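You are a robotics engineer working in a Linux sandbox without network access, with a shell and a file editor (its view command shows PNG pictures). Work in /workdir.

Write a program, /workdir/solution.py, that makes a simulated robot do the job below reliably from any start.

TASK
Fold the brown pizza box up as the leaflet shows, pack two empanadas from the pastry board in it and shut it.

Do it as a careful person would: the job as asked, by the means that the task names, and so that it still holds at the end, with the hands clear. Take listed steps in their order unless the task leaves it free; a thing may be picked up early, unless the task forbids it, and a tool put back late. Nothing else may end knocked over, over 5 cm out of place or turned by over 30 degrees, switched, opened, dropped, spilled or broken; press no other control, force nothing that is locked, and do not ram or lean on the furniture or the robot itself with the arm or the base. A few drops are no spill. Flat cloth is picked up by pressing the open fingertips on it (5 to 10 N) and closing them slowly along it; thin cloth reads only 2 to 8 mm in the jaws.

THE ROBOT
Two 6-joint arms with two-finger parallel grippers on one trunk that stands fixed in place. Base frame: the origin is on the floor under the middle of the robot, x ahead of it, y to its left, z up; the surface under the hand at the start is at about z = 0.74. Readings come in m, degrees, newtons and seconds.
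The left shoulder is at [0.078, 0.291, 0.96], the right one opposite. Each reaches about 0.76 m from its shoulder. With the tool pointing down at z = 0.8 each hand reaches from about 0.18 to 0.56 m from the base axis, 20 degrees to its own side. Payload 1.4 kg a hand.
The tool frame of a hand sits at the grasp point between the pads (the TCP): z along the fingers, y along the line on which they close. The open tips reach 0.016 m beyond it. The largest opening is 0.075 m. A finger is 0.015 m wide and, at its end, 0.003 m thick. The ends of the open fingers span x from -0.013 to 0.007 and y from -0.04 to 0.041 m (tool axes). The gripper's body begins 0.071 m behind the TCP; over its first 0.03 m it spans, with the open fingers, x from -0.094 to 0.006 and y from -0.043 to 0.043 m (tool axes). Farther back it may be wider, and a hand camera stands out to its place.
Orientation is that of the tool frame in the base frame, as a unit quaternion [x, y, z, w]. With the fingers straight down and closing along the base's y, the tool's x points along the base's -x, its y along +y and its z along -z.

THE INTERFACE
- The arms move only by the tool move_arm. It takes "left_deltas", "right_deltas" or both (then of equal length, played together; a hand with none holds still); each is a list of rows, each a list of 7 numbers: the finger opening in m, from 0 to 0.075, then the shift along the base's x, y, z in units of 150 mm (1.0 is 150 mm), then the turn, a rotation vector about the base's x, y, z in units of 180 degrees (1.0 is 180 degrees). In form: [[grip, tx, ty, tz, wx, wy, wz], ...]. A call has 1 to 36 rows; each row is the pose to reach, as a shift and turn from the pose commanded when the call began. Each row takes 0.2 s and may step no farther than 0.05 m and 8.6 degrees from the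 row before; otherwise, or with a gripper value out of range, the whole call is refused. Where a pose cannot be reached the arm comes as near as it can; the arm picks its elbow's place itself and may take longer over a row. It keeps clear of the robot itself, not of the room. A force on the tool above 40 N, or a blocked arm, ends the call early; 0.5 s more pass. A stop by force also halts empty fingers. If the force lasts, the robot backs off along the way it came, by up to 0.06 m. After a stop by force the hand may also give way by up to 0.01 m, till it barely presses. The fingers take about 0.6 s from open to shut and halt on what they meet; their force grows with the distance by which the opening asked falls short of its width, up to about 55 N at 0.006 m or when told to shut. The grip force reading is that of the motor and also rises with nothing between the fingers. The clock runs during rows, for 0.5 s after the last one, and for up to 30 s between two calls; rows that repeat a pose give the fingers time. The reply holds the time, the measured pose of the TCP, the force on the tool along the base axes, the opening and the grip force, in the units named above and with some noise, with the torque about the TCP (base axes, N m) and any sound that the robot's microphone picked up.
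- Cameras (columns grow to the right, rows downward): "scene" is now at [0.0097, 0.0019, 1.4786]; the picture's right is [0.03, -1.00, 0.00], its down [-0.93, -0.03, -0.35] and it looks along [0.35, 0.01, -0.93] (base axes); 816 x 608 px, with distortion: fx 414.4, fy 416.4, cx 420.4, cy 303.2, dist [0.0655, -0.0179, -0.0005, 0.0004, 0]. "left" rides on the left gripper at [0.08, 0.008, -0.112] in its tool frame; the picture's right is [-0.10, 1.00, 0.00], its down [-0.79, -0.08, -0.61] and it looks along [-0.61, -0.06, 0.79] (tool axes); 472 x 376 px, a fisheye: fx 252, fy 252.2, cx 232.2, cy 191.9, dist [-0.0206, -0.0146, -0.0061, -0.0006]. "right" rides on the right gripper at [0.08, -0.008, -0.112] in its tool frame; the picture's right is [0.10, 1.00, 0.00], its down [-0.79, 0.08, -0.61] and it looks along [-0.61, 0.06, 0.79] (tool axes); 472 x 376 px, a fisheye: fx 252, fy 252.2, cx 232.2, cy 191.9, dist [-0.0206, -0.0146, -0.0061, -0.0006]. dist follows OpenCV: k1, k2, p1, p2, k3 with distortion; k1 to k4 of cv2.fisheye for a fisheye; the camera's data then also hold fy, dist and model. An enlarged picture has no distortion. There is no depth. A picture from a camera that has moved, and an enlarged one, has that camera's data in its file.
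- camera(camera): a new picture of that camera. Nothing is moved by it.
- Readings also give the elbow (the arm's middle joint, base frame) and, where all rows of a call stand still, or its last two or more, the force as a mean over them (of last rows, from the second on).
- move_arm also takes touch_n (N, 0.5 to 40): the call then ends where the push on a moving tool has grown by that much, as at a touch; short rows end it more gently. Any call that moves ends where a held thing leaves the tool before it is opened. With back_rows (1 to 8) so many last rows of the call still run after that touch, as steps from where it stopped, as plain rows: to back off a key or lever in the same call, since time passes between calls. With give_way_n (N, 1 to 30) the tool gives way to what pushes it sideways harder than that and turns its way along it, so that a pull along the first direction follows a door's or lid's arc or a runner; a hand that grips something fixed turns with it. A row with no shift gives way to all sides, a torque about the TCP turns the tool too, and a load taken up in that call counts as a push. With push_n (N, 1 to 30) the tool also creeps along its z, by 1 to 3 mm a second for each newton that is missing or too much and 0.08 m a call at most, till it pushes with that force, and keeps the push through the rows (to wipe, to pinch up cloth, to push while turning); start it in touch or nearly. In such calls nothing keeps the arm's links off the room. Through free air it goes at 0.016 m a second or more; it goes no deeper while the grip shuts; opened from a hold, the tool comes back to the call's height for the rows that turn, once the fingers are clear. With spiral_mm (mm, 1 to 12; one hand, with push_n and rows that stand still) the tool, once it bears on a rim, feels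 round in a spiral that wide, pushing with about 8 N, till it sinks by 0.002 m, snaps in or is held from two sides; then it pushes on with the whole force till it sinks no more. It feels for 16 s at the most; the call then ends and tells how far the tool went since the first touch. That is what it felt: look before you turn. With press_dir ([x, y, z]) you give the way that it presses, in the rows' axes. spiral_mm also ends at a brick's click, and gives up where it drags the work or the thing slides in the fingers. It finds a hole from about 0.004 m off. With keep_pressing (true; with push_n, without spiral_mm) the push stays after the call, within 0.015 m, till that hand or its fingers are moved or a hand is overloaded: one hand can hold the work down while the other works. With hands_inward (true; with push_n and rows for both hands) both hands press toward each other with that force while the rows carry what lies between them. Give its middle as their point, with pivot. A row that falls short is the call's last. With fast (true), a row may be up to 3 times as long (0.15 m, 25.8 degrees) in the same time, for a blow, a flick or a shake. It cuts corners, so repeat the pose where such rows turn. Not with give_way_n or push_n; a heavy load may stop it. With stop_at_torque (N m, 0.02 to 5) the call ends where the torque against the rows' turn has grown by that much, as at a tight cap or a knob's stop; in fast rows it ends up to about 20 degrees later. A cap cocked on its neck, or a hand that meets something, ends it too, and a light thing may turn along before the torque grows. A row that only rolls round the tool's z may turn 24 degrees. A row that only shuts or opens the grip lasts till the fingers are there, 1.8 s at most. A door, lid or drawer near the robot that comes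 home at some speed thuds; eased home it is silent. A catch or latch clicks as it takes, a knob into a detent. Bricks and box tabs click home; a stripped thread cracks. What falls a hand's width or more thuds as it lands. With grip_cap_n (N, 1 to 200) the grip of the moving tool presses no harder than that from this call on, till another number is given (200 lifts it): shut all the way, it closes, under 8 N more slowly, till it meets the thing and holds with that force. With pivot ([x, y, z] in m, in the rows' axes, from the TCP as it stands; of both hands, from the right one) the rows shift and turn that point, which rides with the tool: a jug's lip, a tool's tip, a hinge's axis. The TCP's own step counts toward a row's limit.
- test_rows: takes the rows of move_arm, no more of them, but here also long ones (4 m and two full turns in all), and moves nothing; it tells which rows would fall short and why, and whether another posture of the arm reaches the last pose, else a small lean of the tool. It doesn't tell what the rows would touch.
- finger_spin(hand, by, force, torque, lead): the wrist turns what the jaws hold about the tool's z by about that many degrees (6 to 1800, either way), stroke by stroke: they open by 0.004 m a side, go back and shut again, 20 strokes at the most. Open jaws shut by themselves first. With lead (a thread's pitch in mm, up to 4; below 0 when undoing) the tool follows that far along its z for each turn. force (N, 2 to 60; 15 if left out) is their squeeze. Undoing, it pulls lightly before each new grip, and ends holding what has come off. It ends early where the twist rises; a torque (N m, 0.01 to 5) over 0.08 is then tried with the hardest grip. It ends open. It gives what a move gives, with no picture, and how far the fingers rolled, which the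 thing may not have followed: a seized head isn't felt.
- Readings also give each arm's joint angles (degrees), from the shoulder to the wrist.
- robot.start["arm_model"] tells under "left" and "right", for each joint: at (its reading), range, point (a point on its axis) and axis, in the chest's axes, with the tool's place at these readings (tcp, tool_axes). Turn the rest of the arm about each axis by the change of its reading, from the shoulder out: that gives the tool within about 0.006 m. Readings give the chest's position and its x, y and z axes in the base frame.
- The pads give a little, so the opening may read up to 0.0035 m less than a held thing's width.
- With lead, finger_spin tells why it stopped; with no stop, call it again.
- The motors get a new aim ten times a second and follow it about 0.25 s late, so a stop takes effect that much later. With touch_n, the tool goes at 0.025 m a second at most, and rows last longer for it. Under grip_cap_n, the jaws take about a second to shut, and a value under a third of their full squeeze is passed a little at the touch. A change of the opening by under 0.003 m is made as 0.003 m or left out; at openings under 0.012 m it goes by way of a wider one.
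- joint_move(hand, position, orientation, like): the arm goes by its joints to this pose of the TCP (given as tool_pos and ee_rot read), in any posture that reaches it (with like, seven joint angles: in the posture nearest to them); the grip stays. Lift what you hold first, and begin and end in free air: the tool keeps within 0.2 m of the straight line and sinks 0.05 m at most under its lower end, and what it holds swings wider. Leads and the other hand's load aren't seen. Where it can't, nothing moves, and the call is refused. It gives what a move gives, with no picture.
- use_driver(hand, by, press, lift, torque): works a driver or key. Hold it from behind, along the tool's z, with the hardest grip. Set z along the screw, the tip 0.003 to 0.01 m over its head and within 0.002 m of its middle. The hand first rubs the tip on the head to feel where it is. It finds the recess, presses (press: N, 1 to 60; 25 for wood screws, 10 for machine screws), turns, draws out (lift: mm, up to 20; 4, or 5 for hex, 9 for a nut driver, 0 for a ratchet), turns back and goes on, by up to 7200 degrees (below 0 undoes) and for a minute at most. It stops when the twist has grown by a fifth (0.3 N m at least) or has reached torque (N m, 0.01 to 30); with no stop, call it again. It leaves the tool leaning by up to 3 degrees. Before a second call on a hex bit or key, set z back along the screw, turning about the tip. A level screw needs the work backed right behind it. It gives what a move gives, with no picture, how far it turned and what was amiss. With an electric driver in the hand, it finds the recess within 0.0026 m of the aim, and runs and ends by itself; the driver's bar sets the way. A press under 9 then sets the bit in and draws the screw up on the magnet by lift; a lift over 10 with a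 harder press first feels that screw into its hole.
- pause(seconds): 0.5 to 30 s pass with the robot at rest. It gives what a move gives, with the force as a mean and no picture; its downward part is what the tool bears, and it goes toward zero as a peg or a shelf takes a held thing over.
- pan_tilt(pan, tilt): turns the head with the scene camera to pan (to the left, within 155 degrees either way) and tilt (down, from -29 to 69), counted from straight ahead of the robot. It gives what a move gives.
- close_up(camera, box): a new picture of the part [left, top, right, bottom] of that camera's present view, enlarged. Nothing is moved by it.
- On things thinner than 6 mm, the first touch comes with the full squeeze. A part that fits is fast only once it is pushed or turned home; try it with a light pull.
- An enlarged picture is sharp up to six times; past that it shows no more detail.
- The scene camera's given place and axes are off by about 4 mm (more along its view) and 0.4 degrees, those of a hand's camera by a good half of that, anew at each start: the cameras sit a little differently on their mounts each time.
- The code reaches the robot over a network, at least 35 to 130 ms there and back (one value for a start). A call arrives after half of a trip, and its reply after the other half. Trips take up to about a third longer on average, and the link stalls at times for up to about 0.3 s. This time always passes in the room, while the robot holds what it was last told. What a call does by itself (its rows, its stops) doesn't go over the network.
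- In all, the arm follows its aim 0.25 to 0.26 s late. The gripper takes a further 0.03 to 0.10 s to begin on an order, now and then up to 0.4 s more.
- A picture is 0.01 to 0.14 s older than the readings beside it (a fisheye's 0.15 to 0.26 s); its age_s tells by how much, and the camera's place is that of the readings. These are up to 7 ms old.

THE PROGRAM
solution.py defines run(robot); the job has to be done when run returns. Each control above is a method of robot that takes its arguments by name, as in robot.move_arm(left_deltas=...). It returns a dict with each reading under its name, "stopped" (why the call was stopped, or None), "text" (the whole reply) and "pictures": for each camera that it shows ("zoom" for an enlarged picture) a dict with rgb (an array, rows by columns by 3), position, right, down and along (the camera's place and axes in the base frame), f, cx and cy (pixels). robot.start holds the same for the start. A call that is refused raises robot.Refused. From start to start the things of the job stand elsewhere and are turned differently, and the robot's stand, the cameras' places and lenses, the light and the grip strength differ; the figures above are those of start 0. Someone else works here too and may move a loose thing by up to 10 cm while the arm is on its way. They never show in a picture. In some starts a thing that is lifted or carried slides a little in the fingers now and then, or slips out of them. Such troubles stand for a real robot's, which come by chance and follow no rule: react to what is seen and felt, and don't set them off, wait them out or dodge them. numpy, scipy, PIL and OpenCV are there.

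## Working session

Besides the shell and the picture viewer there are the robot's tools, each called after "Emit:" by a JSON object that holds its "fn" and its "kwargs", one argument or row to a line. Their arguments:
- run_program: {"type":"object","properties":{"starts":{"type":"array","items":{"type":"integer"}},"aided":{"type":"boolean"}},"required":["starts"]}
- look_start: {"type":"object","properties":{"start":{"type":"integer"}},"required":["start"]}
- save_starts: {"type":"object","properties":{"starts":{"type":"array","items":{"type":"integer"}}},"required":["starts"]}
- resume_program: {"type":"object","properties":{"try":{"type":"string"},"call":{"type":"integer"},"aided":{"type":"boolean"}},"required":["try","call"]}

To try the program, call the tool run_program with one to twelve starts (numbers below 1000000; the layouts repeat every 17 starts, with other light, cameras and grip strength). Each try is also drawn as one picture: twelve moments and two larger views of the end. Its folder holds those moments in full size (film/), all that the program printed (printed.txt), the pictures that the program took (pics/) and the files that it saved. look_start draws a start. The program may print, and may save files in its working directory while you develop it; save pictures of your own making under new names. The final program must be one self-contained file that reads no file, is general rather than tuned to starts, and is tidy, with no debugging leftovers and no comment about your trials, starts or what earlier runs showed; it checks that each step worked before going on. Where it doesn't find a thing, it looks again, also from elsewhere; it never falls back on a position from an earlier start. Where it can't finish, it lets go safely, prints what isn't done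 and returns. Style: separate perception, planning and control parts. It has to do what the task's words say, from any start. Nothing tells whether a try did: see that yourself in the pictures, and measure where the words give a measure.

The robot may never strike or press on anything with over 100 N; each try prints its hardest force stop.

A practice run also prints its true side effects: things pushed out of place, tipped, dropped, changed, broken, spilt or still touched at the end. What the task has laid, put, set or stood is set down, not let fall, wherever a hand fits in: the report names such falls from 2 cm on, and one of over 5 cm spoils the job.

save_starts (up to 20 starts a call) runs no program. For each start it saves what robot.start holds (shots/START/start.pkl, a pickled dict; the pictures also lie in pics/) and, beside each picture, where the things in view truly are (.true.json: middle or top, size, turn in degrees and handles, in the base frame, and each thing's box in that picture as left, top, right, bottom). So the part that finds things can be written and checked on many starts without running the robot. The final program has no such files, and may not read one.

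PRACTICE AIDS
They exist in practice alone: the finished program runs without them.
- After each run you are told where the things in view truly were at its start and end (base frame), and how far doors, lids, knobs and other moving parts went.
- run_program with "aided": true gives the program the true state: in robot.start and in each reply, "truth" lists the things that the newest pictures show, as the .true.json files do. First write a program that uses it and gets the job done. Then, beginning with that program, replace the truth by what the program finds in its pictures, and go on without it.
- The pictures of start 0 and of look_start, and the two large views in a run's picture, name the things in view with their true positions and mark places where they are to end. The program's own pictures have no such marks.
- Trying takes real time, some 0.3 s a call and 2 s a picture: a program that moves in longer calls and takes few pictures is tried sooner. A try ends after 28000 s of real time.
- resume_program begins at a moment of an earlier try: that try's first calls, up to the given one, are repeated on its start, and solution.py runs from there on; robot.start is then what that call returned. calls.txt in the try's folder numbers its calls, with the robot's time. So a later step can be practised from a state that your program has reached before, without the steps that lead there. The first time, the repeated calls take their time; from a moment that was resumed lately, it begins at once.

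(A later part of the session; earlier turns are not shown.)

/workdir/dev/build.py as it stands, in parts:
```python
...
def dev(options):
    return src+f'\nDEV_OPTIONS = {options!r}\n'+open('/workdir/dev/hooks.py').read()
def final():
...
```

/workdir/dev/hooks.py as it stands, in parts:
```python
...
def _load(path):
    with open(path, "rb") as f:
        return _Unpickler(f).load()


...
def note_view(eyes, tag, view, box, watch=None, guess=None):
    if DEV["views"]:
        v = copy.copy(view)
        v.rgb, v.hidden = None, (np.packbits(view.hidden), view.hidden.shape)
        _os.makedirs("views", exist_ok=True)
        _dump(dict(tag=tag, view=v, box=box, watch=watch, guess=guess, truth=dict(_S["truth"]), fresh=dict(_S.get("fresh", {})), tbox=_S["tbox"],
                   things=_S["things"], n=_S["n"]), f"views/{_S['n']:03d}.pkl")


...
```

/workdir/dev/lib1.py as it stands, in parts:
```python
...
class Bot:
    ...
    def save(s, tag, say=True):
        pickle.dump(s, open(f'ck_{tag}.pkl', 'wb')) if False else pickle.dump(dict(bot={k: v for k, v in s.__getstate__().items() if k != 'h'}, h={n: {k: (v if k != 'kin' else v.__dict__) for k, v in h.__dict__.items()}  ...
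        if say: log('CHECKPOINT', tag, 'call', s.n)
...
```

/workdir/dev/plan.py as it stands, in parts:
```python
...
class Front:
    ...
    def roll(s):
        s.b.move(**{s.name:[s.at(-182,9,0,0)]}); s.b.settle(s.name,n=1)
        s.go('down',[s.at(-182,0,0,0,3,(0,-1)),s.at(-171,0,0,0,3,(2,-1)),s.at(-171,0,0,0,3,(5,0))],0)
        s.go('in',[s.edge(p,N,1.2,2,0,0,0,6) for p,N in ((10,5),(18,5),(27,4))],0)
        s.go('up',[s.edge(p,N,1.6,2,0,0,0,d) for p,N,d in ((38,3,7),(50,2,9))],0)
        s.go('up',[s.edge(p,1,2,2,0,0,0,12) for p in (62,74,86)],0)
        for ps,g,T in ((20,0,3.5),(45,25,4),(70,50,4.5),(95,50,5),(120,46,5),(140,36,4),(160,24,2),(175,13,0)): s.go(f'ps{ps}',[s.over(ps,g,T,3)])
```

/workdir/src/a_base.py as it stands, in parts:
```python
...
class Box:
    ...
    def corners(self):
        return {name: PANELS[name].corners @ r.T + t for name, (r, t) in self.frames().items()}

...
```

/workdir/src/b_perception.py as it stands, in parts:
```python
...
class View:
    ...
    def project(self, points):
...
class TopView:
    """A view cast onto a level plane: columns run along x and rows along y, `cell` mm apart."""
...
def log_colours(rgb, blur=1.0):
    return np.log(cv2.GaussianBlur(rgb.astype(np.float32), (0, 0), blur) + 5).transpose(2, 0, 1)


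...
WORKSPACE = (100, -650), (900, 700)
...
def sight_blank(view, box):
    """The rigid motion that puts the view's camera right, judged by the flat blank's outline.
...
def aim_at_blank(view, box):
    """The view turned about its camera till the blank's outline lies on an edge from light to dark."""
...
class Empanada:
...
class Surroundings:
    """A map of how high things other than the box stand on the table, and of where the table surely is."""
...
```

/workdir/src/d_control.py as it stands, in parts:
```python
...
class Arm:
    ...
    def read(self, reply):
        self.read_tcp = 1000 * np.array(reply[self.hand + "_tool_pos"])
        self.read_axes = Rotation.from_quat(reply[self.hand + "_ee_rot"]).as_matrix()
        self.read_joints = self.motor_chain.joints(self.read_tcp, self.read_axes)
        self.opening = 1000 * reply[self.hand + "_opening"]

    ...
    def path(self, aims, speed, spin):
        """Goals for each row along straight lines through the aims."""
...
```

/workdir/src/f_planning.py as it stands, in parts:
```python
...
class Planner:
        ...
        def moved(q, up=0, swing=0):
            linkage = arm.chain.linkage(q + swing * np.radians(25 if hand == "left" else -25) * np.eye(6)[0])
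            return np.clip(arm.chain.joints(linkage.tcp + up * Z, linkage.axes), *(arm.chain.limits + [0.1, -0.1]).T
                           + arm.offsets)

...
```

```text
truly, at the start (base frame, m): brown pizza box middle [0.322, 0.086, 0.741], turned 1.0 degrees; empanada middle [0.257, -0.207, 0.769], turned 95.0 degrees; brown pizza box inside top [0.322, 0.087, 0.743], turned 1.0 degrees; empanada middle [0.348, -0.188, 0.769], turned 107.0 degrees; brown pizza box back wall middle [0.32, 0.184, 0.741], turned to -0.0 degrees (shut 90.0, open 0.0); brown pizza box right side middle [0.425, 0.088, 0.741], turned to 0.0 degrees (shut 90.0, open 0.0); brown pizza box left side middle [0.219, 0.083, 0.741], turned to 0.0 degrees (shut 90.0, open 0.0); brown pizza box front wall middle [0.325, -0.013, 0.741], turned to -0.0 degrees (shut 90.0, open 0.0); brown pizza box right back ear middle [0.423, 0.186, 0.741], turned to 0.0 degrees (shut 90.0, open 0.0); brown pizza box wall top middle [0.325, -0.037, 0.741], turned to -0.0 degrees (shut 90.0, open 0.0); brown pizza box left back ear middle [0.217, 0.181, 0.741], turned to 0.0 degrees (shut 90.0, open 0.0); brown pizza box right front ear middle [0.428, -0.012, 0.741], turned to -0.0 degrees (shut 90.0, open 0.0); brown pizza box left front ear middle [0.222, -0.017, 0.741], turned to -0.0 degrees (shut 90.0, open 0.0); brown pizza box inner wall middle [0.326, -0.062, 0.741], turned to 0.0 degrees (shut 90.0, open 0.0); pastry board middle [0.302, -0.197, 0.747], turned 102.0 degrees; brown pizza box lid middle [0.317, 0.277, 0.741], turned to 0.0 degrees (shut 90.0, open 0.0)
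truly, at the end (base frame, m): brown pizza box middle [0.322, 0.086, 0.742], turned 1.0 degrees; empanada middle [0.257, -0.207, 0.769], turned 95.0 degrees; brown pizza box inside top [0.322, 0.087, 0.743], turned 1.0 degrees; empanada middle [0.348, -0.188, 0.769], turned 107.0 degrees; new sieve middle [0.31, -0.41, 0.786], turned -90.0 degrees; ring nut middle [0.21, -0.44, 0.75], turned 180.0 degrees; brown pizza box lid flap middle [0.315, 0.365, 0.741], turned to -0.0 degrees (shut 90.0, open 0.0); rusty sieve middle [0.42, -0.33, 0.786], turned -90.0 degrees; brown pizza box left lid wing middle [0.224, 0.277, 0.741], turned to 0.0 degrees (shut 90.0, open 0.0); brown pizza box lid middle [0.317, 0.277, 0.741], turned to 0.0 degrees (shut 90.0, open 0.0); brown pizza box right lid wing middle [0.411, 0.282, 0.741], turned to 0.0 degrees (shut 90.0, open 0.0); pastry board middle [0.302, -0.197, 0.747], turned 102.0 degrees; brown pizza box left back ear middle [0.217, 0.181, 0.742], turned to 0.0 degrees (shut 90.0, open 0.0); brown pizza box back wall middle [0.32, 0.184, 0.741], turned to -0.0 degrees (shut 90.0, open 0.0); scrap tray middle [0.31, -0.75, 0.755], turned -90.0 degrees; brown pizza box right back ear middle [0.423, 0.186, 0.742], turned to 0.0 degrees (shut 90.0, open 0.0)
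truly, parts that move: brown pizza box back wall turns from 90 (shut) to 0 (open) degrees: -0 at the start, -0 to -0 on the way, -0 at the end; brown pizza box right side turns from 90 (shut) to 0 (open) degrees: 0 at the start, 0 to 0 on the way, 0 at the end; brown pizza box left side turns from 90 (shut) to 0 (open) degrees: 0 at the start, 0 to 0 on the way, 0 at the end; brown pizza box front wall turns from 90 (shut) to 0 (open) degrees: -0 at the start, -0 to -0 on the way, 0 at the end; brown pizza box right back ear turns from 90 (shut) to 0 (open) degrees: 0 at the start, 0 to 0 on the way, 0 at the end; brown pizza box wall top turns from 90 (shut) to 0 (open) degrees: -0 at the start, -0 to -0 on the way, -0 at the end; brown pizza box left back ear turns from 90 (shut) to 0 (open) degrees: 0 at the start, 0 to 0 on the way, 0 at the end; brown pizza box right front ear turns from 90 (shut) to 0 (open) degrees: -0 at the start, -0 to -0 on the way, 0 at the end

start 28: the program ran to its end; ended at 41 s after 27 calls; force stops 0; side effects: none; picture: runs/071_start28/film.png
truly, at the start (base frame, m): brown pizza box middle [0.399, 0.126, 0.741], turned 29.0 degrees; empanada middle [0.435, -0.274, 0.769], turned 57.0 degrees; brown pizza box inside top [0.399, 0.128, 0.743], turned 29.0 degrees; empanada middle [0.362, -0.216, 0.769], turned 45.0 degrees; pastry board middle [0.398, -0.245, 0.747], turned 52.0 degrees; brown pizza box left back ear middle [0.262, 0.161, 0.741], turned to 0.0 degrees (shut 90.0, open 0.0); brown pizza box left side middle [0.31, 0.076, 0.741], turned to 0.0 degrees (shut 90.0, open 0.0); brown pizza box back wall middle [0.351, 0.212, 0.741], turned to -0.0 degrees (shut 90.0, open 0.0); brown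 pizza box left lid wing middle [0.223, 0.249, 0.741], turned to 0.0 degrees (shut 90.0, open 0.0); brown pizza box lid middle [0.305, 0.293, 0.741], turned to -0.0 degrees (shut 90.0, open 0.0); brown pizza box left front ear middle [0.359, -0.012, 0.741], turned to -0.0 degrees (shut 90.0, open 0.0); brown pizza box front wall middle [0.448, 0.041, 0.741], turned to -0.0 degrees (shut 90.0, open 0.0); brown pizza box right back ear middle [0.441, 0.262, 0.741], turned to 0.0 degrees (shut 90.0, open 0.0); brown pizza box right side middle [0.489, 0.177, 0.741], turned to 0.0 degrees (shut 90.0, open 0.0); brown pizza box wall top middle [0.46, 0.019, 0.741], turned to -0.0 degrees (shut 90.0, open 0.0); brown pizza box inner wall middle [0.472, -0.002, 0.741], turned to 0.0 degrees (shut 90.0, open 0.0)
truly, at the end (base frame, m): brown pizza box middle [0.399, 0.126, 0.742], turned 29.0 degrees; empanada middle [0.435, -0.274, 0.769], turned 57.0 degrees; brown pizza box inside top [0.399, 0.128, 0.743], turned 29.0 degrees; empanada middle [0.362, -0.216, 0.769], turned 45.0 degrees; brown pizza box lid flap middle [0.262, 0.37, 0.741], turned to -0.0 degrees (shut 90.0, open 0.0); ring nut middle [0.31, -0.54, 0.75], turned 180.0 degrees; new sieve middle [0.41, -0.51, 0.786], turned -90.0 degrees; brown pizza box lid middle [0.305, 0.293, 0.742], turned to -0.0 degrees (shut 90.0, open 0.0); brown pizza box right lid wing middle [0.385, 0.341, 0.742], turned to 0.0 degrees (shut 90.0, open 0.0); brown pizza box left lid wing middle [0.223, 0.249, 0.742], turned to 0.0 degrees (shut 90.0, open 0.0); rusty sieve middle [0.52, -0.43, 0.786], turned -90.0 degrees; pastry board middle [0.398, -0.245, 0.747], turned 52.0 degrees; brown pizza box back wall middle [0.351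, 0.212, 0.742], turned to -0.0 degrees (shut 90.0, open 0.0); brown pizza box right back ear middle [0.441, 0.262, 0.742], turned to 0.0 degrees (shut 90.0, open 0.0); brown pizza box left back ear middle [0.262, 0.161, 0.742], turned to 0.0 degrees (shut 90.0, open 0.0); brown pizza box right side middle [0.489, 0.177, 0.742], turned to 0.0 degrees (shut 90.0, open 0.0)
truly, parts that move: brown pizza box left back ear turns from 90 (shut) to 0 (open) degrees: 0 at the start, 0 to 0 on the way, 0 at the end; brown pizza box left side turns from 90 (shut) to 0 (open) degrees: 0 at the start, 0 to 0 on the way, 0 at the end; brown pizza box back wall turns from 90 (shut) to 0 (open) degrees: -0 at the start, -0 to -0 on the way, -0 at the end; brown pizza box left lid wing turns from 90 (shut) to 0 (open) degrees: 0 at the start, 0 to 0 on the way, 0 at the end; brown pizza box lid turns from 90 (shut) to 0 (open) degrees: -0 at the start, -0 to -0 on the way, -0 at the end; brown pizza box left front ear turns from 90 (shut) to 0 (open) degrees: -0 at the start, -0 to -0 on the way, 0 at the end; brown pizza box front wall turns from 90 (shut) to 0 (open) degrees: -0 at the start, -0 to -0 on the way, 0 at the end; brown pizza box right back ear turns from 90 (shut) to 0 (open) degrees: 0 at the start, 0 to 0 on the way, 0 at the end

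start 32: the program ran to its end; ended at 40 s after 26 calls; force stops 0; side effects: none; picture: runs/071_start32/film.png
truly, at the start (base frame, m): brown pizza box middle [0.442, 0.24, 0.741], turned 3.0 degrees; empanada middle [0.508, -0.105, 0.769], turned -30.0 degrees; brown pizza box inside top [0.442, 0.241, 0.743], turned 3.0 degrees; empanada middle [0.562, -0.028, 0.769], turned -42.0 degrees; ring nut middle [0.36, -0.39, 0.75], turned 180.0 degrees; brown pizza box left side middle [0.339, 0.234, 0.741], turned to 0.0 degrees (shut 90.0, open 0.0); new sieve middle [0.46, -0.36, 0.786], turned -90.0 degrees; brown pizza box left back ear middle [0.335, 0.332, 0.741], turned to 0.0 degrees (shut 90.0, open 0.0); brown pizza box left front ear middle [0.344, 0.134, 0.741], turned to -0.0 degrees (shut 90.0, open 0.0); brown pizza box back wall middle [0.437, 0.338, 0.741], turned to -0.0 degrees (shut 90.0, open 0.0); brown pizza box front wall middle [0.447, 0.141, 0.741], turned to -0.0 degrees (shut 90.0, open 0.0); brown pizza box left lid wing middle [0.34, 0.429, 0.741], turned to 0.0 degrees (shut 90.0, open 0.0); brown pizza box wall top middle [0.448, 0.117, 0.741], turned to -0.0 degrees (shut 90.0, open 0.0); brown pizza box inner wall middle [0.45, 0.092, 0.741], turned to 0.0 degrees (shut 90.0, open 0.0); brown pizza box lid middle [0.433, 0.431, 0.741], turned to 0.0 degrees (shut 90.0, open 0.0); brown pizza box right side middle [0.545, 0.245, 0.741], turned to 0.0 degrees (shut 90.0, open 0.0)
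truly, at the end (base frame, m): brown pizza box middle [0.442, 0.24, 0.742], turned 3.0 degrees; empanada middle [0.508, -0.105, 0.769], turned -30.0 degrees; brown pizza box inside top [0.442, 0.241, 0.743], turned 3.0 degrees; empanada middle [0.562, -0.028, 0.769], turned -42.0 degrees; ring nut middle [0.36, -0.39, 0.75], turned 180.0 degrees; brown pizza box left lid wing middle [0.34, 0.429, 0.742], turned to 0.0 degrees (shut 90.0, open 0.0); new sieve middle [0.46, -0.36, 0.786], turned -90.0 degrees; brown pizza box left back ear middle [0.335, 0.332, 0.742], turned to 0.0 degrees (shut 90.0, open 0.0); brown pizza box lid middle [0.433, 0.431, 0.741], turned to -0.0 degrees (shut 90.0, open 0.0); brown pizza box lid flap middle [0.429, 0.519, 0.741], turned to -0.0 degrees (shut 90.0, open 0.0); brown pizza box back wall middle [0.437, 0.338, 0.742], turned to 0.0 degrees (shut 90.0, open 0.0); brown pizza box left side middle [0.339, 0.234, 0.742], turned to 0.0 degrees (shut 90.0, open 0.0); brown pizza box right lid wing middle [0.526, 0.438, 0.742], turned to 0.0 degrees (shut 90.0, open 0.0); rusty sieve middle [0.57, -0.28, 0.786], turned -90.0 degrees; brown pizza box right back ear middle [0.54, 0.342, 0.742], turned to 0.0 degrees (shut 90.0, open 0.0); brown pizza box left front ear middle [0.344, 0.134, 0.742], turned to -0.0 degrees (shut 90.0, open 0.0)
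truly, parts that move: brown pizza box left side turns from 90 (shut) to 0 (open) degrees: 0 at the start, 0 to 0 on the way, 0 at the end; brown pizza box left back ear turns from 90 (shut) to 0 (open) degrees: 0 at the start, 0 to 0 on the way, 0 at the end; brown pizza box left front ear turns from 90 (shut) to 0 (open) degrees: -0 at the start, -0 to -0 on the way, -0 at the end; brown pizza box back wall turns from 90 (shut) to 0 (open) degrees: -0 at the start, -0 to -0 on the way, 0 at the end; brown pizza box front wall turns from 90 (shut) to 0 (open) degrees: -0 at the start, -0 to -0 on the way, -0 at the end; brown pizza box left lid wing turns from 90 (shut) to 0 (open) degrees: 0 at the start, 0 to 0 on the way, 0 at the end; brown pizza box wall top turns from 90 (shut) to 0 (open) degrees: -0 at the start, -0 to -0 on the way, -0 at the end; brown pizza box inner wall turns from 90 (shut) to 0 (open) degrees: 0 at the start, 0 to 0 on the way, -0 at the end
```

```bash
cd /workdir
for d in runs/071_*; do echo "$d $(stat -c %y $d/solution.py | cut -c12-19) $(stat -c %y $d/log.txt | cut -c12-19)"; done; for s in 17 18 19 24; do echo == $s; cut -c1-230 runs/071_start$s/log.txt | grep -v "^ "; done
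```

```text
runs/071_start17 03:35:03 03:35:55
runs/071_start18 03:34:23 03:35:52
runs/071_start19 03:34:22 03:35:11
runs/071_start20 03:35:04 03:35:54
runs/071_start21 03:35:05 03:35:54
runs/071_start22 03:34:42 03:35:31
runs/071_start23 03:34:40 03:35:26
runs/071_start24 03:35:03 03:35:45
runs/071_start26 03:34:22 03:35:08
runs/071_start27 03:34:22 03:35:11
runs/071_start28 03:34:43 03:35:30
runs/071_start32 03:34:42 03:35:28
== 17
5 8s blank [262.4 140.3 -39.3] (np.float64(0.9902884121431542), np.float64(0.7596303339259057)) 219 [-6.2  1.4 -3.4]
7 8s empanadas [(array([ 300.1, -125.8]), 65)] TRUE [(array([ 296., -126.]), 59), (array([ 372., -180.]), 47)]
8 8s LOOK [262.4 140.8 -39.5]  err[ 1.4 -0.2 -0.5]
11 16s sighting left 111 [1.7 2.7 1.1] [ 7.8  5.5 -5.5]
13 20s sighting left 110 [2.1 2.4 1.6] [10.   5.1  2.5]
16 25s sighting left 128 [0.8 3.5 2.3] [13.2 -1.9  3.6]
18 31s sighting left 100 [3.  2.4 1.7] [10.6  3.8  0.8]
20 35s LOOK [262.2 140.2 -39.4]  err[ 1.2 -0.8 -0.4]
20 35s left offsets [-0.1 -0.1  0.7  2.8 -0.1  1.7] mount [-2.1  1.3  0.4] foot [19.3  0.5 -1.9] misfits [-0.4 -0.1 -0.2 -0.6 -0.1 -1.6  0.1  2.4 -0.1 -0.1 -0.9 -0.2  0.5 -0.7  1.2  0.3 -0.   2.   0.  -0.8 -0.9  1.2  0.9  0.1]
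22 39s GLANCE LEFT [263.7 139.9 -39.1]  err[ 2.7 -1.1 -0.1]
23 41s    Hold l tip [ 0.5 20.3  2.9] goal [ 0 20  3] F [ 0  0 -6] o0  |261,141,-39
23 41s left offsets [-0.1 -0.1  0.7  2.8 -0.1  1.7] mount [-2.   1.3 -0. ] foot [19.3  0.5 -2.2] misfits [-0.4 -0.1 -0.2 -0.6 -0.1 -1.6  0.1  2.4 -0.1 -0.1 -1.  -0.2  0.5 -0.7  1.2  0.3 -0.   2.   0.  -0.8 -0.9  1.2  0.9  0.1 -0. 
25 47s STOPPED
== 18
4 4s blank [362.2 150.8  28.6] (np.float64(0.9947872816838335), np.float64(0.932291608679678)) 253 [2.2 1.3 0.3]
6 4s empanadas [(array([ 458.8, -190.2]), 126), (array([ 525. , -122.6]), 142)] TRUE [(array([ 447., -182.]), 130), (array([ 511., -114.]), 142)]
7 4s LOOK [362.8 150.8  28.7]  err[ 5.8 -3.2 -0.3]
10 10s sighting left 89 [-0.2  0.9  0.8] [ 7.1 -0.5 -1.4]
13 14s sighting left 149 [-0.4  1.5  2. ] [10.  -2.3  2. ]
16 18s sighting left 61 [-6.5 -7.4 -5.9] [-29.9  38.3 -12.4]
19 24s sighting left 139 [0.2 1.4 0.9] [ 9.4 -1.   1.3]
21 27s LOOK [362.8 150.8  28.7]  err[ 5.8 -3.2 -0.3]
21 27s left offsets [-1.9 -3.3  1.9  0.4 -0.6  2.7] mount [-14.4   4.2   2.3] foot [  4.8  15.  -11.3] misfits [  2.7   3.9   1.9  -2.7   1.3  -0.1  -0.2 -12.9   1.5   4.1   1.    3.6  -1.4   3.8 -11.5 -10.6 -19.1 -19.6  -0.2  -1.
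21 27s SETBACK calibrate an arm the views of the blank disagree
23 27s empanadas [(array([ 458.8, -190.2]), 126), (array([ 525. , -122.6]), 142)] TRUE [(array([ 447., -182.]), 130), (array([ 511., -114.]), 142)]
23 27s LOOK [362.8 150.8  28.7]  err[ 5.8 -3.2 -0.3]
25 31s sighting left 67 [-0.8  0.6  0.3] [2.7 6.6 2.4]
28 36s sighting left 134 [1.4 0.4 1.2] [  0.8 -15.6   0.4]
31 40s sighting left 66 [ 2.6 -4.8 -1.3] [ -7.3 -18.5 -17.7]
33 44s sighting left 127 [0.7 0.2 0.8] [-0.4 -4.1 -0.6]
35 48s LOOK [362.8 150.8  28.7]  err[ 5.8 -3.2 -0.3]
35 48s left offsets [-0.9 -3.8  2.9  1.3  0.2  2.1] mount [-6.   1.6  2.2] foot [ 16.7   0.5 -11.8] misfits [  1.3   1.5   3.5  -1.9  -0.3  -0.5   0.4  -3.3   1.1   0.2   2.7   2.3  -1.2   1.4 -10.2   0.4 -16.5  -5.5  -0.2  -0.7  
35 48s SETBACK calibrate an arm the views of the blank disagree
37 48s empanadas [(array([ 458.8, -190.1]), 126), (array([ 524.8, -122.7]), 142)] TRUE [(array([ 447., -182.]), 130), (array([ 511., -114.]), 142)]
37 48s LOOK [362.8 150.8  28.7]  err[ 5.8 -3.2 -0.3]
40 52s sighting left 90 [-1.   0.5 -0.4] [5.2 2.5 2. ]
43 57s sighting left 145 [-0.1  1.   0.8] [ 2.7 -5.5  4.3]
46 61s sighting left 83 [-0.1  1.1  1.3] [13.6 -3.3  2.8]
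48 65s sighting left 134 [0.1 0.7 0.3] [ 0.1 -1.6  1. ]
50 69s LOOK [362.8 150.8  28.7]  err[ 5.8 -3.2 -0.3]
50 69s left offsets [-0.8 -1.3 -1.5  4.  -0.6  2.5] mount [-1.1  1.5  2.4] foot [ 12.8   4.  -12.7] misfits [ 0.8 -0.3  1.1 -1.1 -0.2 -2.6 -0.9 -0.5  1.  -0.5  0.9  0.8  0.4  0.6 -2.9  0.8 -0.5  2.5 -0.1  0.2 -0.4  0.6  0.7 -0.7]
52 72s GLANCE LEFT [364.5 148.8  28.7]  err[ 7.5 -5.2 -0.3]
53 75s    Hold l tip [-1.1 20.6  1.4] goal [ 0 20  3] F [ 0  0 -6] o0  |357,154,29
53 75s left offsets [-0.8 -1.3 -1.4  3.9 -0.6  2.5] mount [-1.1  1.6  3.5] foot [ 13.    4.1 -11.5] misfits [ 0.8 -0.3  1.1 -1.1 -0.2 -2.6 -0.9 -0.5  0.9 -0.5  0.9  0.8  0.4  0.6 -2.9  0.8 -0.5  2.5 -0.1  0.2 -0.4  0.6  0.7 -0.7  
55 80s STOPPED
== 19
5 5s blank [504.7 -44.9  29. ] (np.float64(0.9791522914786834), np.float64(1.0)) 301 [-1.  -2.6 -1.5]
7 5s empanadas [(array([ 442.8, -354.4]), 23), (array([ 398.2, -272.7]), 35)] TRUE [(array([ 444., -356.]), 21), (array([ 401., -274.]), 33)]
8 5s LOOK [505.7 -45.2  29. ]  err[-6.3  0.8  0. ]
11 14s sighting right 111 [-1.7 -0.9  1. ] [-6.   4.8  1.3]
14 19s sighting right 224 [-1.7 -2.  -0.4] [-12.7   6.1  -1.9]
16 22s sighting right 106 [-2.5 -0.8 -0.1] [-10.2  11.4  -2.7]
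19 27s sighting right 121 [-1.7 -2.2  0.8] [-9.5  4.6  1. ]
21 31s LOOK [505.7 -45.2  29. ]  err[-6.3  0.8  0. ]
21 31s right offsets [ 0.7 -0.  -0.3  0.1 -2.3 -0.4] mount [3.1 0.7 0.6] foot [-6.7  4.1 -2.4] misfits [-0.4 -0.4 -1.5 -0.3  1.1  2.   0.2 -0.2  0.   0.6 -1.1 -2.2 -0.3  0.5  3.  -0.1  0.1 -1.2  0.5  0.3 -0.5 -0.6 -1.2  1.4]
23 35s GLANCE RIGHT [505.7 -44.2  28.6]  err[-6.3  1.8 -0.4]
24 37s    Hold r tip [-51.3 -58.1   2.3] goal [-50 -60   3] F [ 0  0 -6] o0  |512,-46,29
24 37s right offsets [ 0.7 -0.  -0.3  0.1 -2.3 -0.4] mount [3.1 0.7 0.8] foot [-6.7  4.1 -2.4] misfits [-0.4 -0.4 -1.6 -0.3  1.1  2.   0.2 -0.2 -0.   0.6 -1.1 -2.2 -0.3  0.5  2.9 -0.1  0.1 -1.2  0.5  0.3 -0.5 -0.6 -1.2  1.4  0. ]
26 43s STOPPED
== 24
4 4s blank [488.  178.2  31.8] (np.float64(0.987077634754626), np.float64(1.0)) 300 [-0.7  0.5  0.1]
6 4s empanadas [] TRUE [(array([ 460., -153.]), 113), (array([ 371., -180.]), 101)]
7 4s LOOK [488.8 178.2  31.8]  err[ 0.8  6.2 -0.2]
10 9s sighting left 108 [ 0.5 -1.4 -2.7] [ 6.9  3.8 -2.8]
12 13s sighting left 153 [ 0.3 -0.9 -1.7] [-0.8 12.2 -3.7]
15 17s sighting left 129 [ 0.1 -1.  -1.3] [-7.3  7.6 -2. ]
18 22s sighting left 139 [ 0.6 -0.9 -2.5] [ 5.6  9.  -4.9]
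20 26s LOOK [488.8 178.2  31.8]  err[ 0.8  6.2 -0.2]
20 26s left offsets [ 0.4  0.6 -0.2 -1.5  0.4 -2.5] mount [-2.7  2.7 -0.3] foot [-5.6  0.8  0.9] misfits [-0.2 -0.5 -0.2  0.  -0.6 -1.8 -0.6  0.9  0.9 -0.1 -0.1  1.   0.4 -0.2  0.1 -0.4 -0.3  2.2  0.4 -0.1 -0.7  0.8  0.5 -1.3]
22 29s GLANCE LEFT [489.2 178.8  31.2]  err[ 1.2  6.8 -0.8]
23 31s    Hold l tip [-2.1 21.1 -0.6] goal [ 0 20  3] F [ 0  0 -6] o0  |488,172,32
23 31s left offsets [ 0.4  0.4 -0.2 -1.4  0.4 -2.5] mount [-2.8  2.7  2.7] foot [-5.4  0.9  3.1] misfits [-0.2 -0.5 -0.3  0.  -0.5 -1.8 -0.6  0.9  0.7 -0.1 -0.1  1.   0.4 -0.2  0.2 -0.3 -0.3  2.2  0.4 -0.1 -0.9  0.8  0.5 -1.3  0.1
25 37s STOPPED
```

```bash
cd /workdir; cat >> dev/env.py <<'E'
import glob
from PIL import Image, ImageDraw
def load_view(path):
    d=_load(path); v=d['view']; run=os.path.dirname(os.path.dirname(path))
    f=glob.glob(f"{run}/pics/{d['n']:03d}_*.png"); v.rgb=np.array(Image.open(f[0]).convert('RGB'))
    bits,shape=v.hidden; v.hidden=np.unpackbits(bits)[:shape[0]*shape[1]].reshape(shape); return d
def views(pattern,tag=''):
    for p in sorted(glob.glob(f'/workdir/runs/{pattern}/views/*.pkl')):
        d=_load(p)
        if d['tag'].startswith(tag): d=load_view(p); d['path']=p; d['name']=p.split('/')[3][4:]+':'+str(d['n']); yield d
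def bright(rgb):
    a=rgb.astype(float); g=min(2.5,max(1,235/np.percentile(a,99))); return (255*np.clip(a*g/255,0,1)**0.85).astype('u1')
def overlay(view,box,colour=(0,255,0),img=None,k=1):
    if img is None:
        img=bright(view.rgb); img[view.hidden>0]=img[view.hidden>0]*0.7+(0,0,60); img=cv2.resize(img,None,fx=k,fy=k,interpolation=cv2.INTER_CUBIC)
    for c in box.corners().values():
        rim=np.vstack([np.linspace(a,b,5) for a,b in zip(c,np.roll(c,-1,0))])
        cv2.polylines(img,[np.round(((view.project(rim)+.5)*k-.5)*8).astype(np.int32)],True,colour,1,cv2.LINE_AA,shift=3)
    return img
def sheet(imgs,cols,W,path='/workdir/pics/s.png'):
    H=int(W*imgs[0][1].shape[0]/imgs[0][1].shape[1]); S=Image.new('RGB',(W*cols,H*((len(imgs)+cols-1)//cols)))
    for i,(name,im) in enumerate(imgs):
        im=Image.fromarray(np.ascontiguousarray(im)); k=min(W/im.width,H/im.height); im=im.resize((int(im.width*k),int(im.height*k)),Image.LANCZOS)
        ImageDraw.Draw(im).text((3,3),str(name),fill='yellow'); S.paste(im,(i%cols*W,i//cols*H))
    S.save(path)
E
cat > dev/t6.py <<'E'
exec(open('/workdir/dev/env.py').read())
out=[]
for d in list(views('071_start18','sight'))[:8]:
    v,box=d['view'],d['box']; a=aim_at_blank(v,box); *m,n=sight_blank(a,box)
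    img=overlay(v,box,(255,0,0)); overlay(a.moved(*m),box,(0,255,0),img); out.append((d['name']+f' {n}',img))
sheet(out,4,450)
E
python3 dev/t6.py
```

```text
Traceback (most recent call last):
  File "/workdir/dev/t6.py", line 3, in <module>
    for d in list(views('071_start18','sight'))[:8]:
             ~~~~^^^^^^^^^^^^^^^^^^^^^^^^^^^^^^
  File "<string>", line 55, in views
  File "<string>", line 50, in load_view
IndexError: list index out of range
```

View /workdir/pics/s.png

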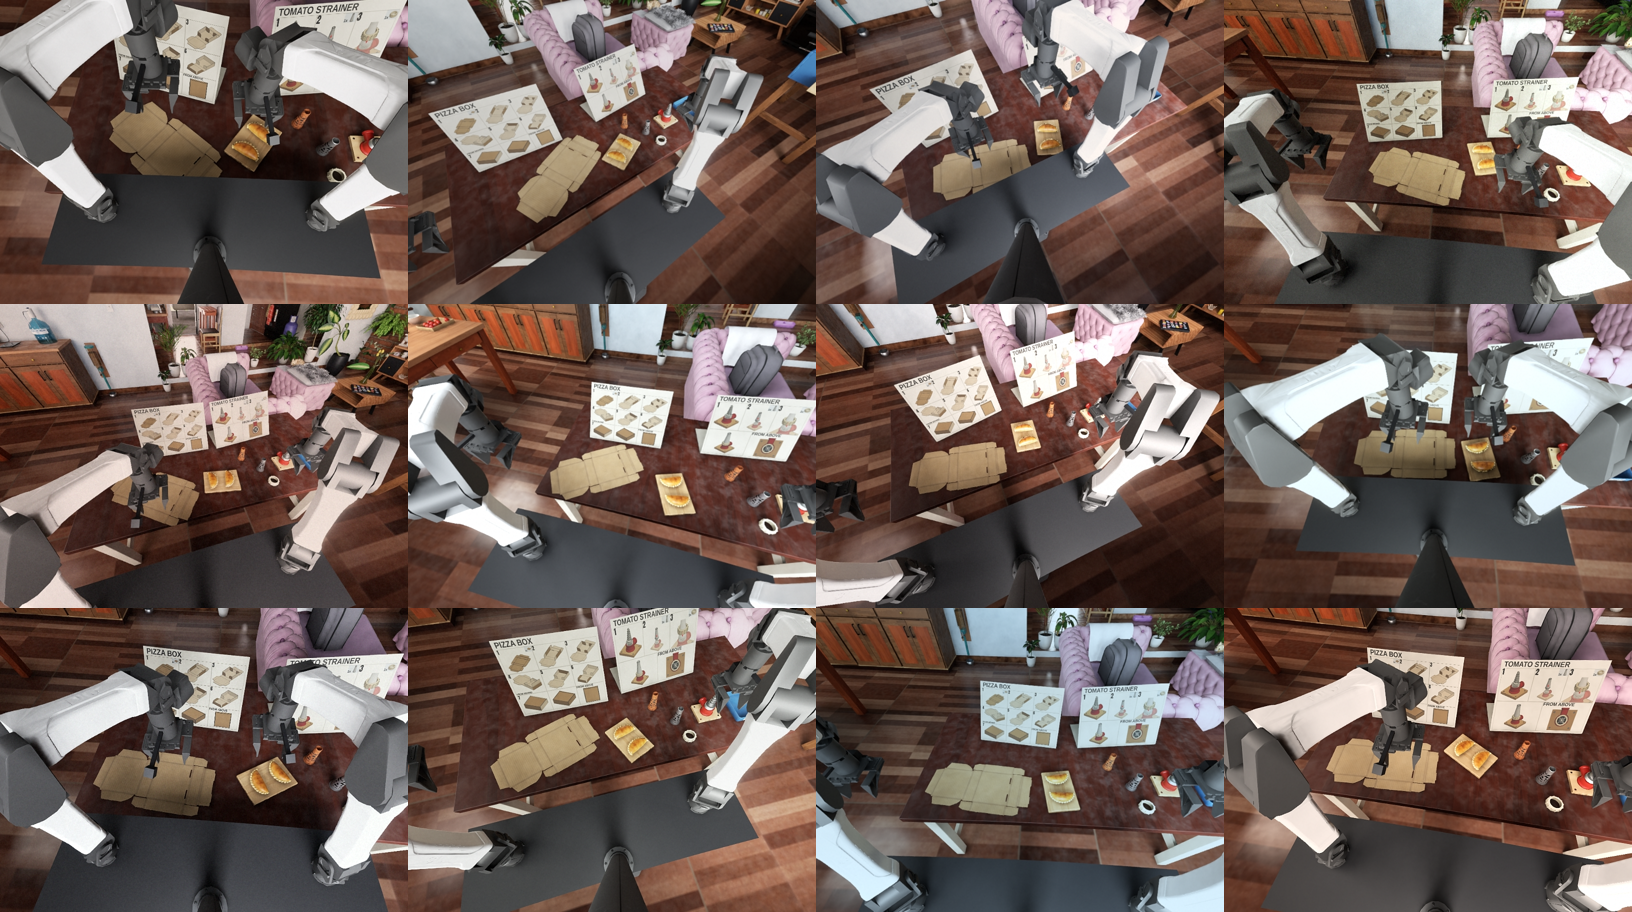

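```bash
cd /workdir; ls runs/071_start18/pics | grep png | head -30 | tr '\n' ' '; echo; ls runs/071_start18/views | tr '\n' ' '; head -12 runs/071_start18/calls.txt
```

```text
000_left.png 000_right.png 000_scene.png 003_scene.png 004_zoom.png 005_zoom.png 006_scene.png 007_zoom.png 010_left.png 014_left.png 017_left.png 022_left.png 024_zoom.png 025_zoom.png 026_scene.png 028_left.png 032_left.png 036_left.png 038_left.png 041_zoom.png 042_zoom.png 043_scene.png 046_left.png 050_left.png 054_left.png 056_left.png 059_zoom.png 061_left.png 
004.pkl 005.pkl 006.pkl 007.pkl 010.pkl 013.pkl 016.pkl 019.pkl 021.pkl 022.pkl 023.pkl 025.pkl 028.pkl 031.pkl 033.pkl 035.pkl 036.pkl 037.pkl 040.pkl 043.pkl 046.pkl 048.pkl 050.pkl 052.pkl 1 3.0 s move_arm
2 4.3 s pan_tilt
3 4.4 s camera
4 4.9 s close_up
5 5.1 s close_up
6 5.3 s camera
7 5.5 s close_up
8 8.8 s move_arm
9 9.7 s move_arm
10 9.8 s camera
11 13.5 s move_arm
12 14.5 s move_arm
```

```bash
cd /workdir; python3 - <<'E'
p='/workdir/dev/env.py'; s=open(p).read()
s=s.replace('''    f=glob.glob(f"{run}/pics/{d['n']:03d}_*.png"); v.rgb=np.array(Image.open(f[0]).convert('RGB'))''','''    calls=[int(l.split()[0]) for l in open(run+'/calls.txt') if 'camera' in l or 'close_up' in l]
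    fs=sorted((f for f in glob.glob(f"{run}/pics/*.png") if '/000_' not in f),key=lambda f:int(os.path.basename(f).split('_')[0]))
    v.rgb=np.array(Image.open(fs[calls.index(d['n'])]).convert('RGB')) if v.rgb is None else cv2.imdecode(v.rgb,1)''')
open(p,'w').write(s)
p='/workdir/dev/hooks.py'; s=open(p).read()
s=s.replace("v.rgb, v.hidden = None, (","v.rgb, v.hidden = cv2.imencode('.png', view.rgb, [cv2.IMWRITE_PNG_COMPRESSION, 1])[1], (")
open(p,'w').write(s)
E
python3 dev/t6.py; sed -n 12,24p runs/071_start18/calls.txt | tr '\n' ';'
```

```text
12 14.5 s move_arm;13 14.6 s camera;14 17.4 s move_arm;15 18.4 s move_arm;16 18.5 s camera;17 22.6 s move_arm;18 23.6 s move_arm;19 23.7 s camera;20 27.2 s move_arm;21 27.3 s close_up;22 27.5 s close_up;23 27.7 s camera;24 30.8 s move_arm;
```

View /workdir/pics/s.png

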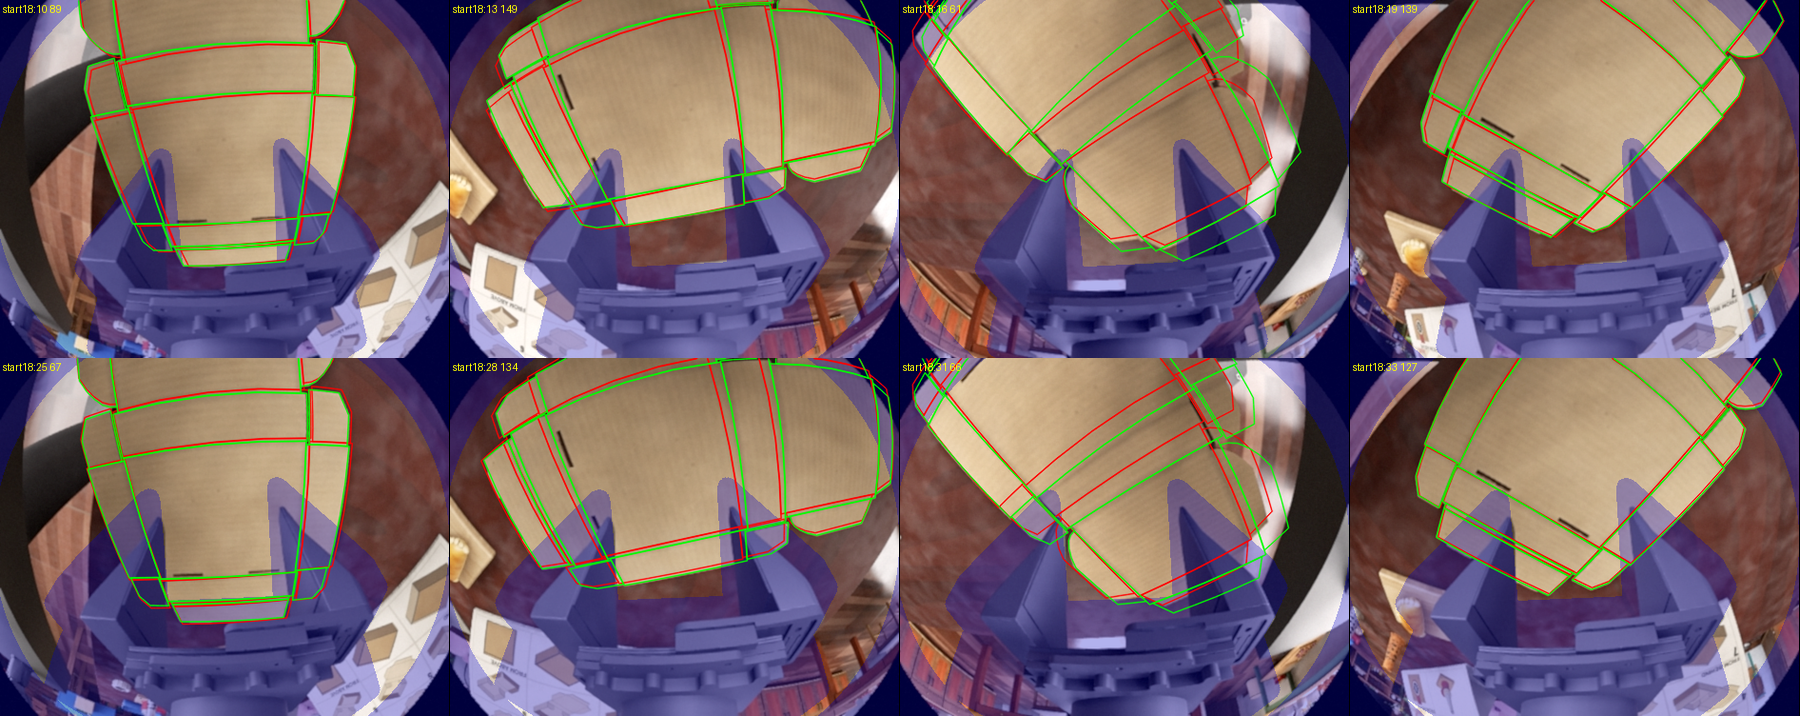

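```bash
cd /workdir; cat > dev/t7.py <<'E'
exec(open('/workdir/dev/env.py').read())
out=[]; seen=set()
for d in views(sys.argv[1],'whole'):
    if d['name'].split(':')[0] in seen: continue
    seen.add(d['name'].split(':')[0])
    v,box=d['view'],d['box']; E=[Empanada(1000*np.array(t['centre'][:2]),t['yaw']%180,754) for t in d['things'] if t['name']=='empanada']
    rim=np.vstack(list(box.corners().values())); S=Surroundings(v,box,E,rim[:,0].min()-16,rim[:,1].max()+16)
    top=TopView(v,740,*WORKSPACE,2); img=bright(top.rgb); img[~top.seen]=img[~top.seen]*0.6+(0,0,70)
    for m,c in ((S.heights>0,(255,0,0)),(S.board,(0,255,0))):
        cs,_=cv2.findContours(cv2.resize(m.astype('u1'),img.shape[1::-1],interpolation=cv2.INTER_NEAREST),cv2.RETR_LIST,cv2.CHAIN_APPROX_NONE); cv2.drawContours(img,cs,-1,c,1)
    img[:,max(0,int((S.nearest-100)/2))]=(255,255,0); img[min(674,int((S.leftmost+650)/2))]=(255,255,0)
    out.append((d['name'],img.transpose(1,0,2)[::-1,::-1]))
sheet(out,3,620)
E
python3 dev/t7.py '071*'
```

```text
(no output)
```

View /workdir/pics/s.png

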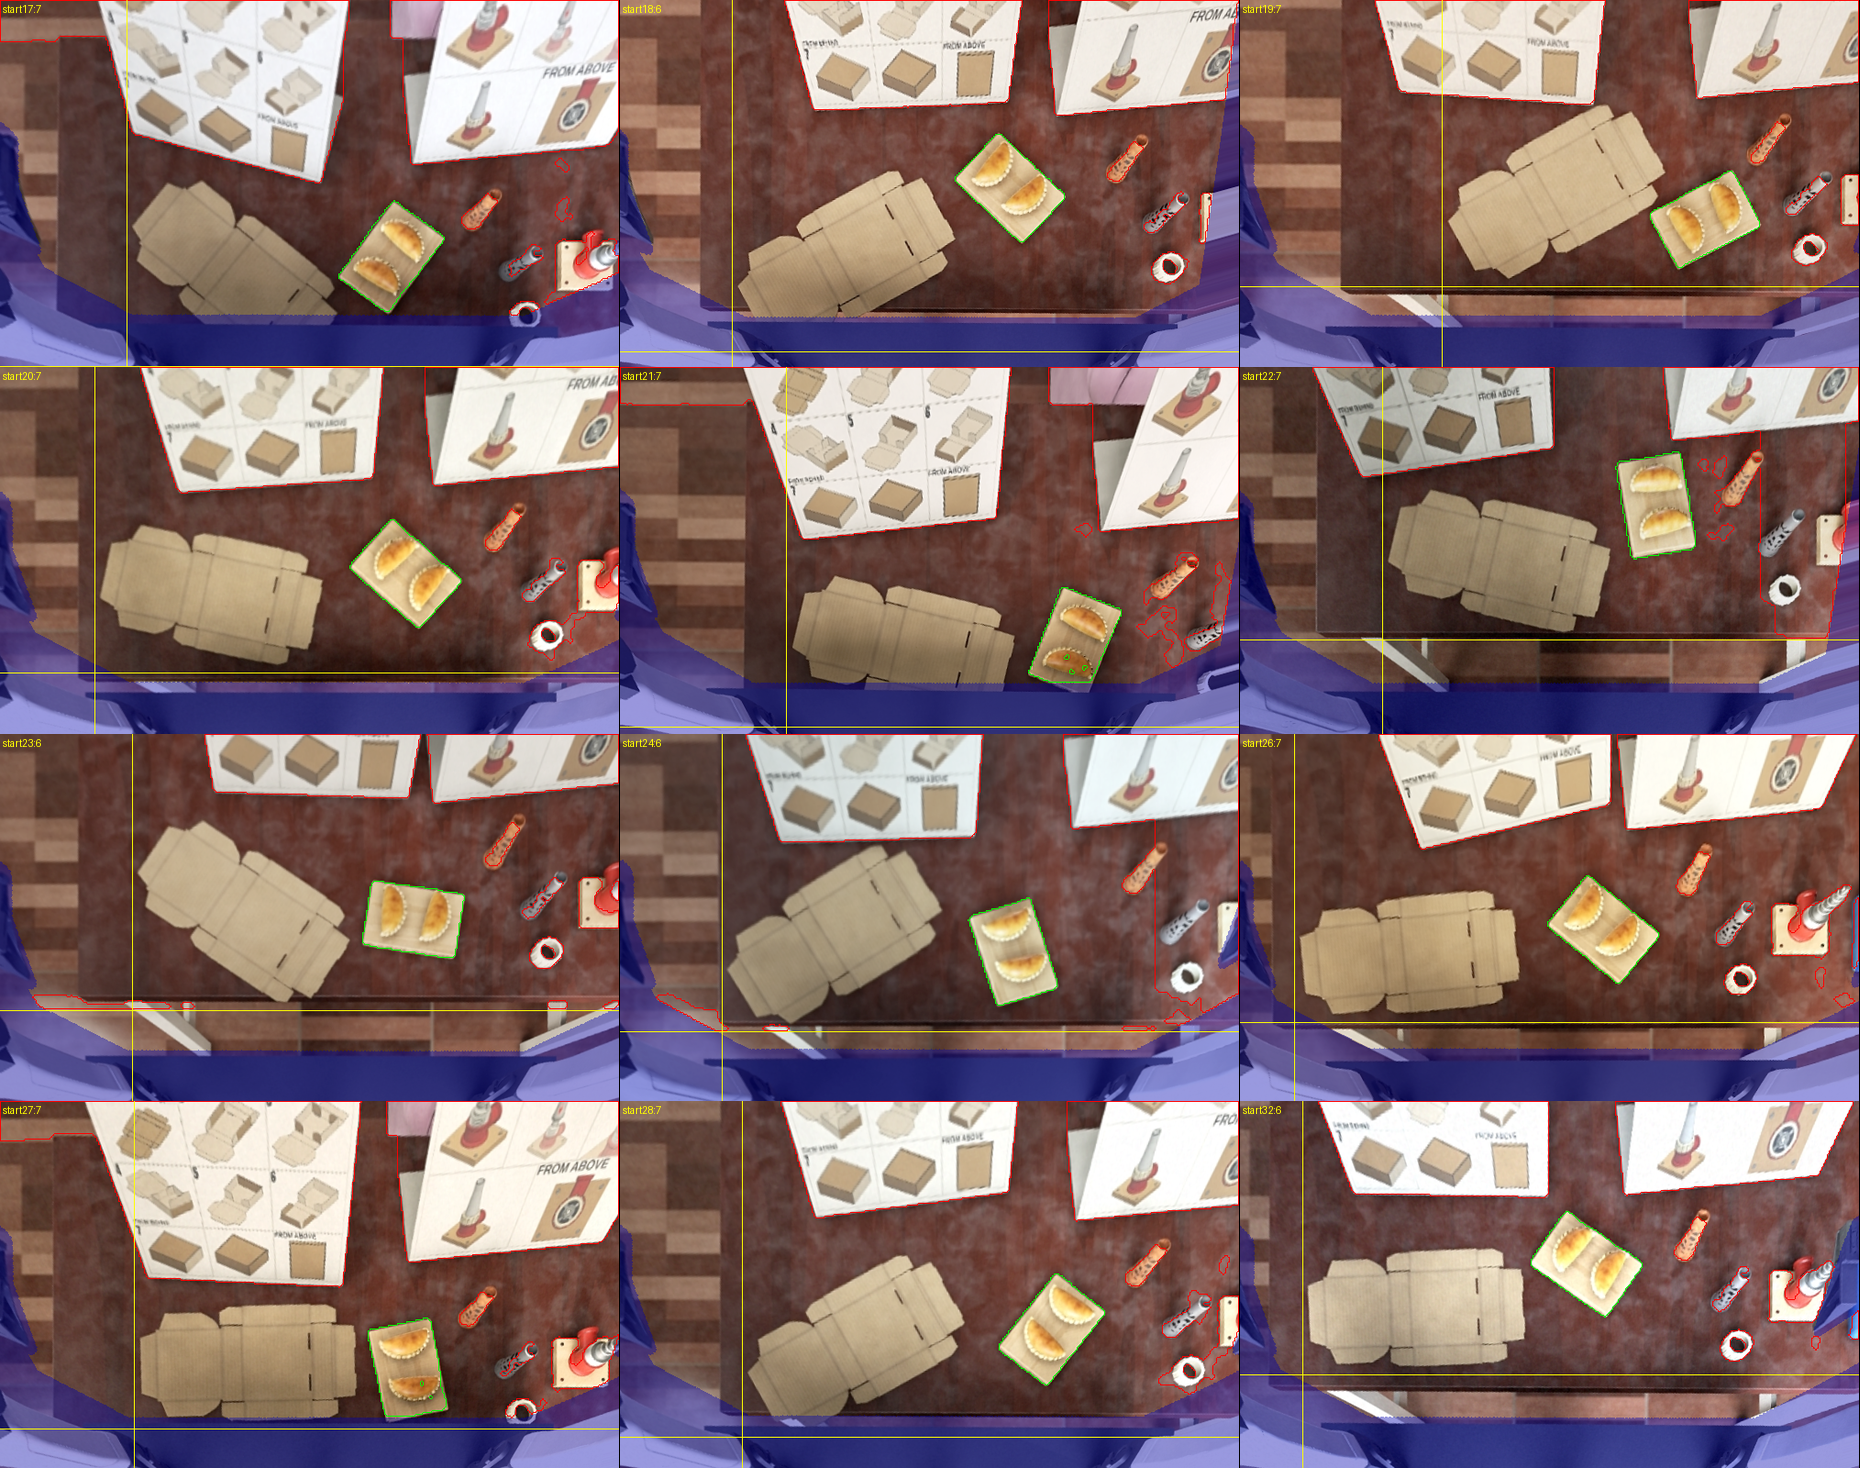

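```bash
cd /workdir; cat > dev/t8.py <<'E'
exec(open('/workdir/dev/env.py').read())
out=[]
for d in views('071*','board'):
    v=d['view']; E=np.array([t['centre'][:2] for t in d['things'] if t['name']=='empanada'])*1000; c=E.mean(0)
    top=TopView(v,766,c-135,c+135,1); r,g,b=log_colours(top.rgb,1.2)
    f=lambda x,lo,hi:np.dstack([np.clip((x-lo)/(hi-lo)*255,0,255).astype('u1')]*3)
    out.append((d['name'],np.hstack([top.rgb,f(r-b,0,2)])))
    m=np.zeros(r.shape,'u1')
    for e in E: cv2.circle(m,tuple((e-c+135).astype(int).tolist()),12,1,-1)
    k=np.zeros(r.shape,'u1'); cv2.circle(k,(135,135),9,1,-1)
    print(d['name'],'emp',*(np.percentile((r-b)[m>0],[5,50,95])*100).round(),'board',*(np.percentile((r-b)[k>0],[5,50,95])*100).round(),' g-b',*(np.percentile((g-b)[m>0],[5,50])*100).round(),(np.median((g-b)[k>0])*100).round())
sheet(out,3,600)
E
python3 dev/t8.py
```

```text
start17:8 emp 72.0 122.0 135.0 board 45.0 48.0 51.0  g-b 50.0 74.0 30.0
start18:7 emp 85.0 122.0 143.0 board 49.0 51.0 56.0  g-b 66.0 90.0 33.0
start19:8 emp 120.0 151.0 164.0 board 46.0 53.0 63.0  g-b 85.0 99.0 35.0
start20:8 emp 134.0 149.0 162.0 board 51.0 53.0 57.0  g-b 88.0 96.0 35.0
start21:8 emp 93.0 142.0 157.0 board 57.0 59.0 61.0  g-b 59.0 84.0 36.0
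start22:8 emp 80.0 128.0 146.0 board 54.0 57.0 62.0  g-b 63.0 89.0 37.0
start23:7 emp 119.0 138.0 151.0 board 39.0 42.0 46.0  g-b 87.0 97.0 27.0
start24:7 emp 61.0 85.0 124.0 board 42.0 49.0 55.0  g-b 49.0 68.0 31.0
start26:8 emp 116.0 142.0 154.0 board 52.0 58.0 64.0  g-b 91.0 100.0 39.0
start27:8 emp 91.0 136.0 165.0 board 56.0 63.0 69.0  g-b 65.0 94.0 39.0
start28:8 emp 55.0 105.0 142.0 board 42.0 45.0 49.0  g-b 42.0 73.0 30.0
start32:7 emp 61.0 98.0 131.0 board 27.0 34.0 44.0  g-b 61.0 78.0 22.0
```

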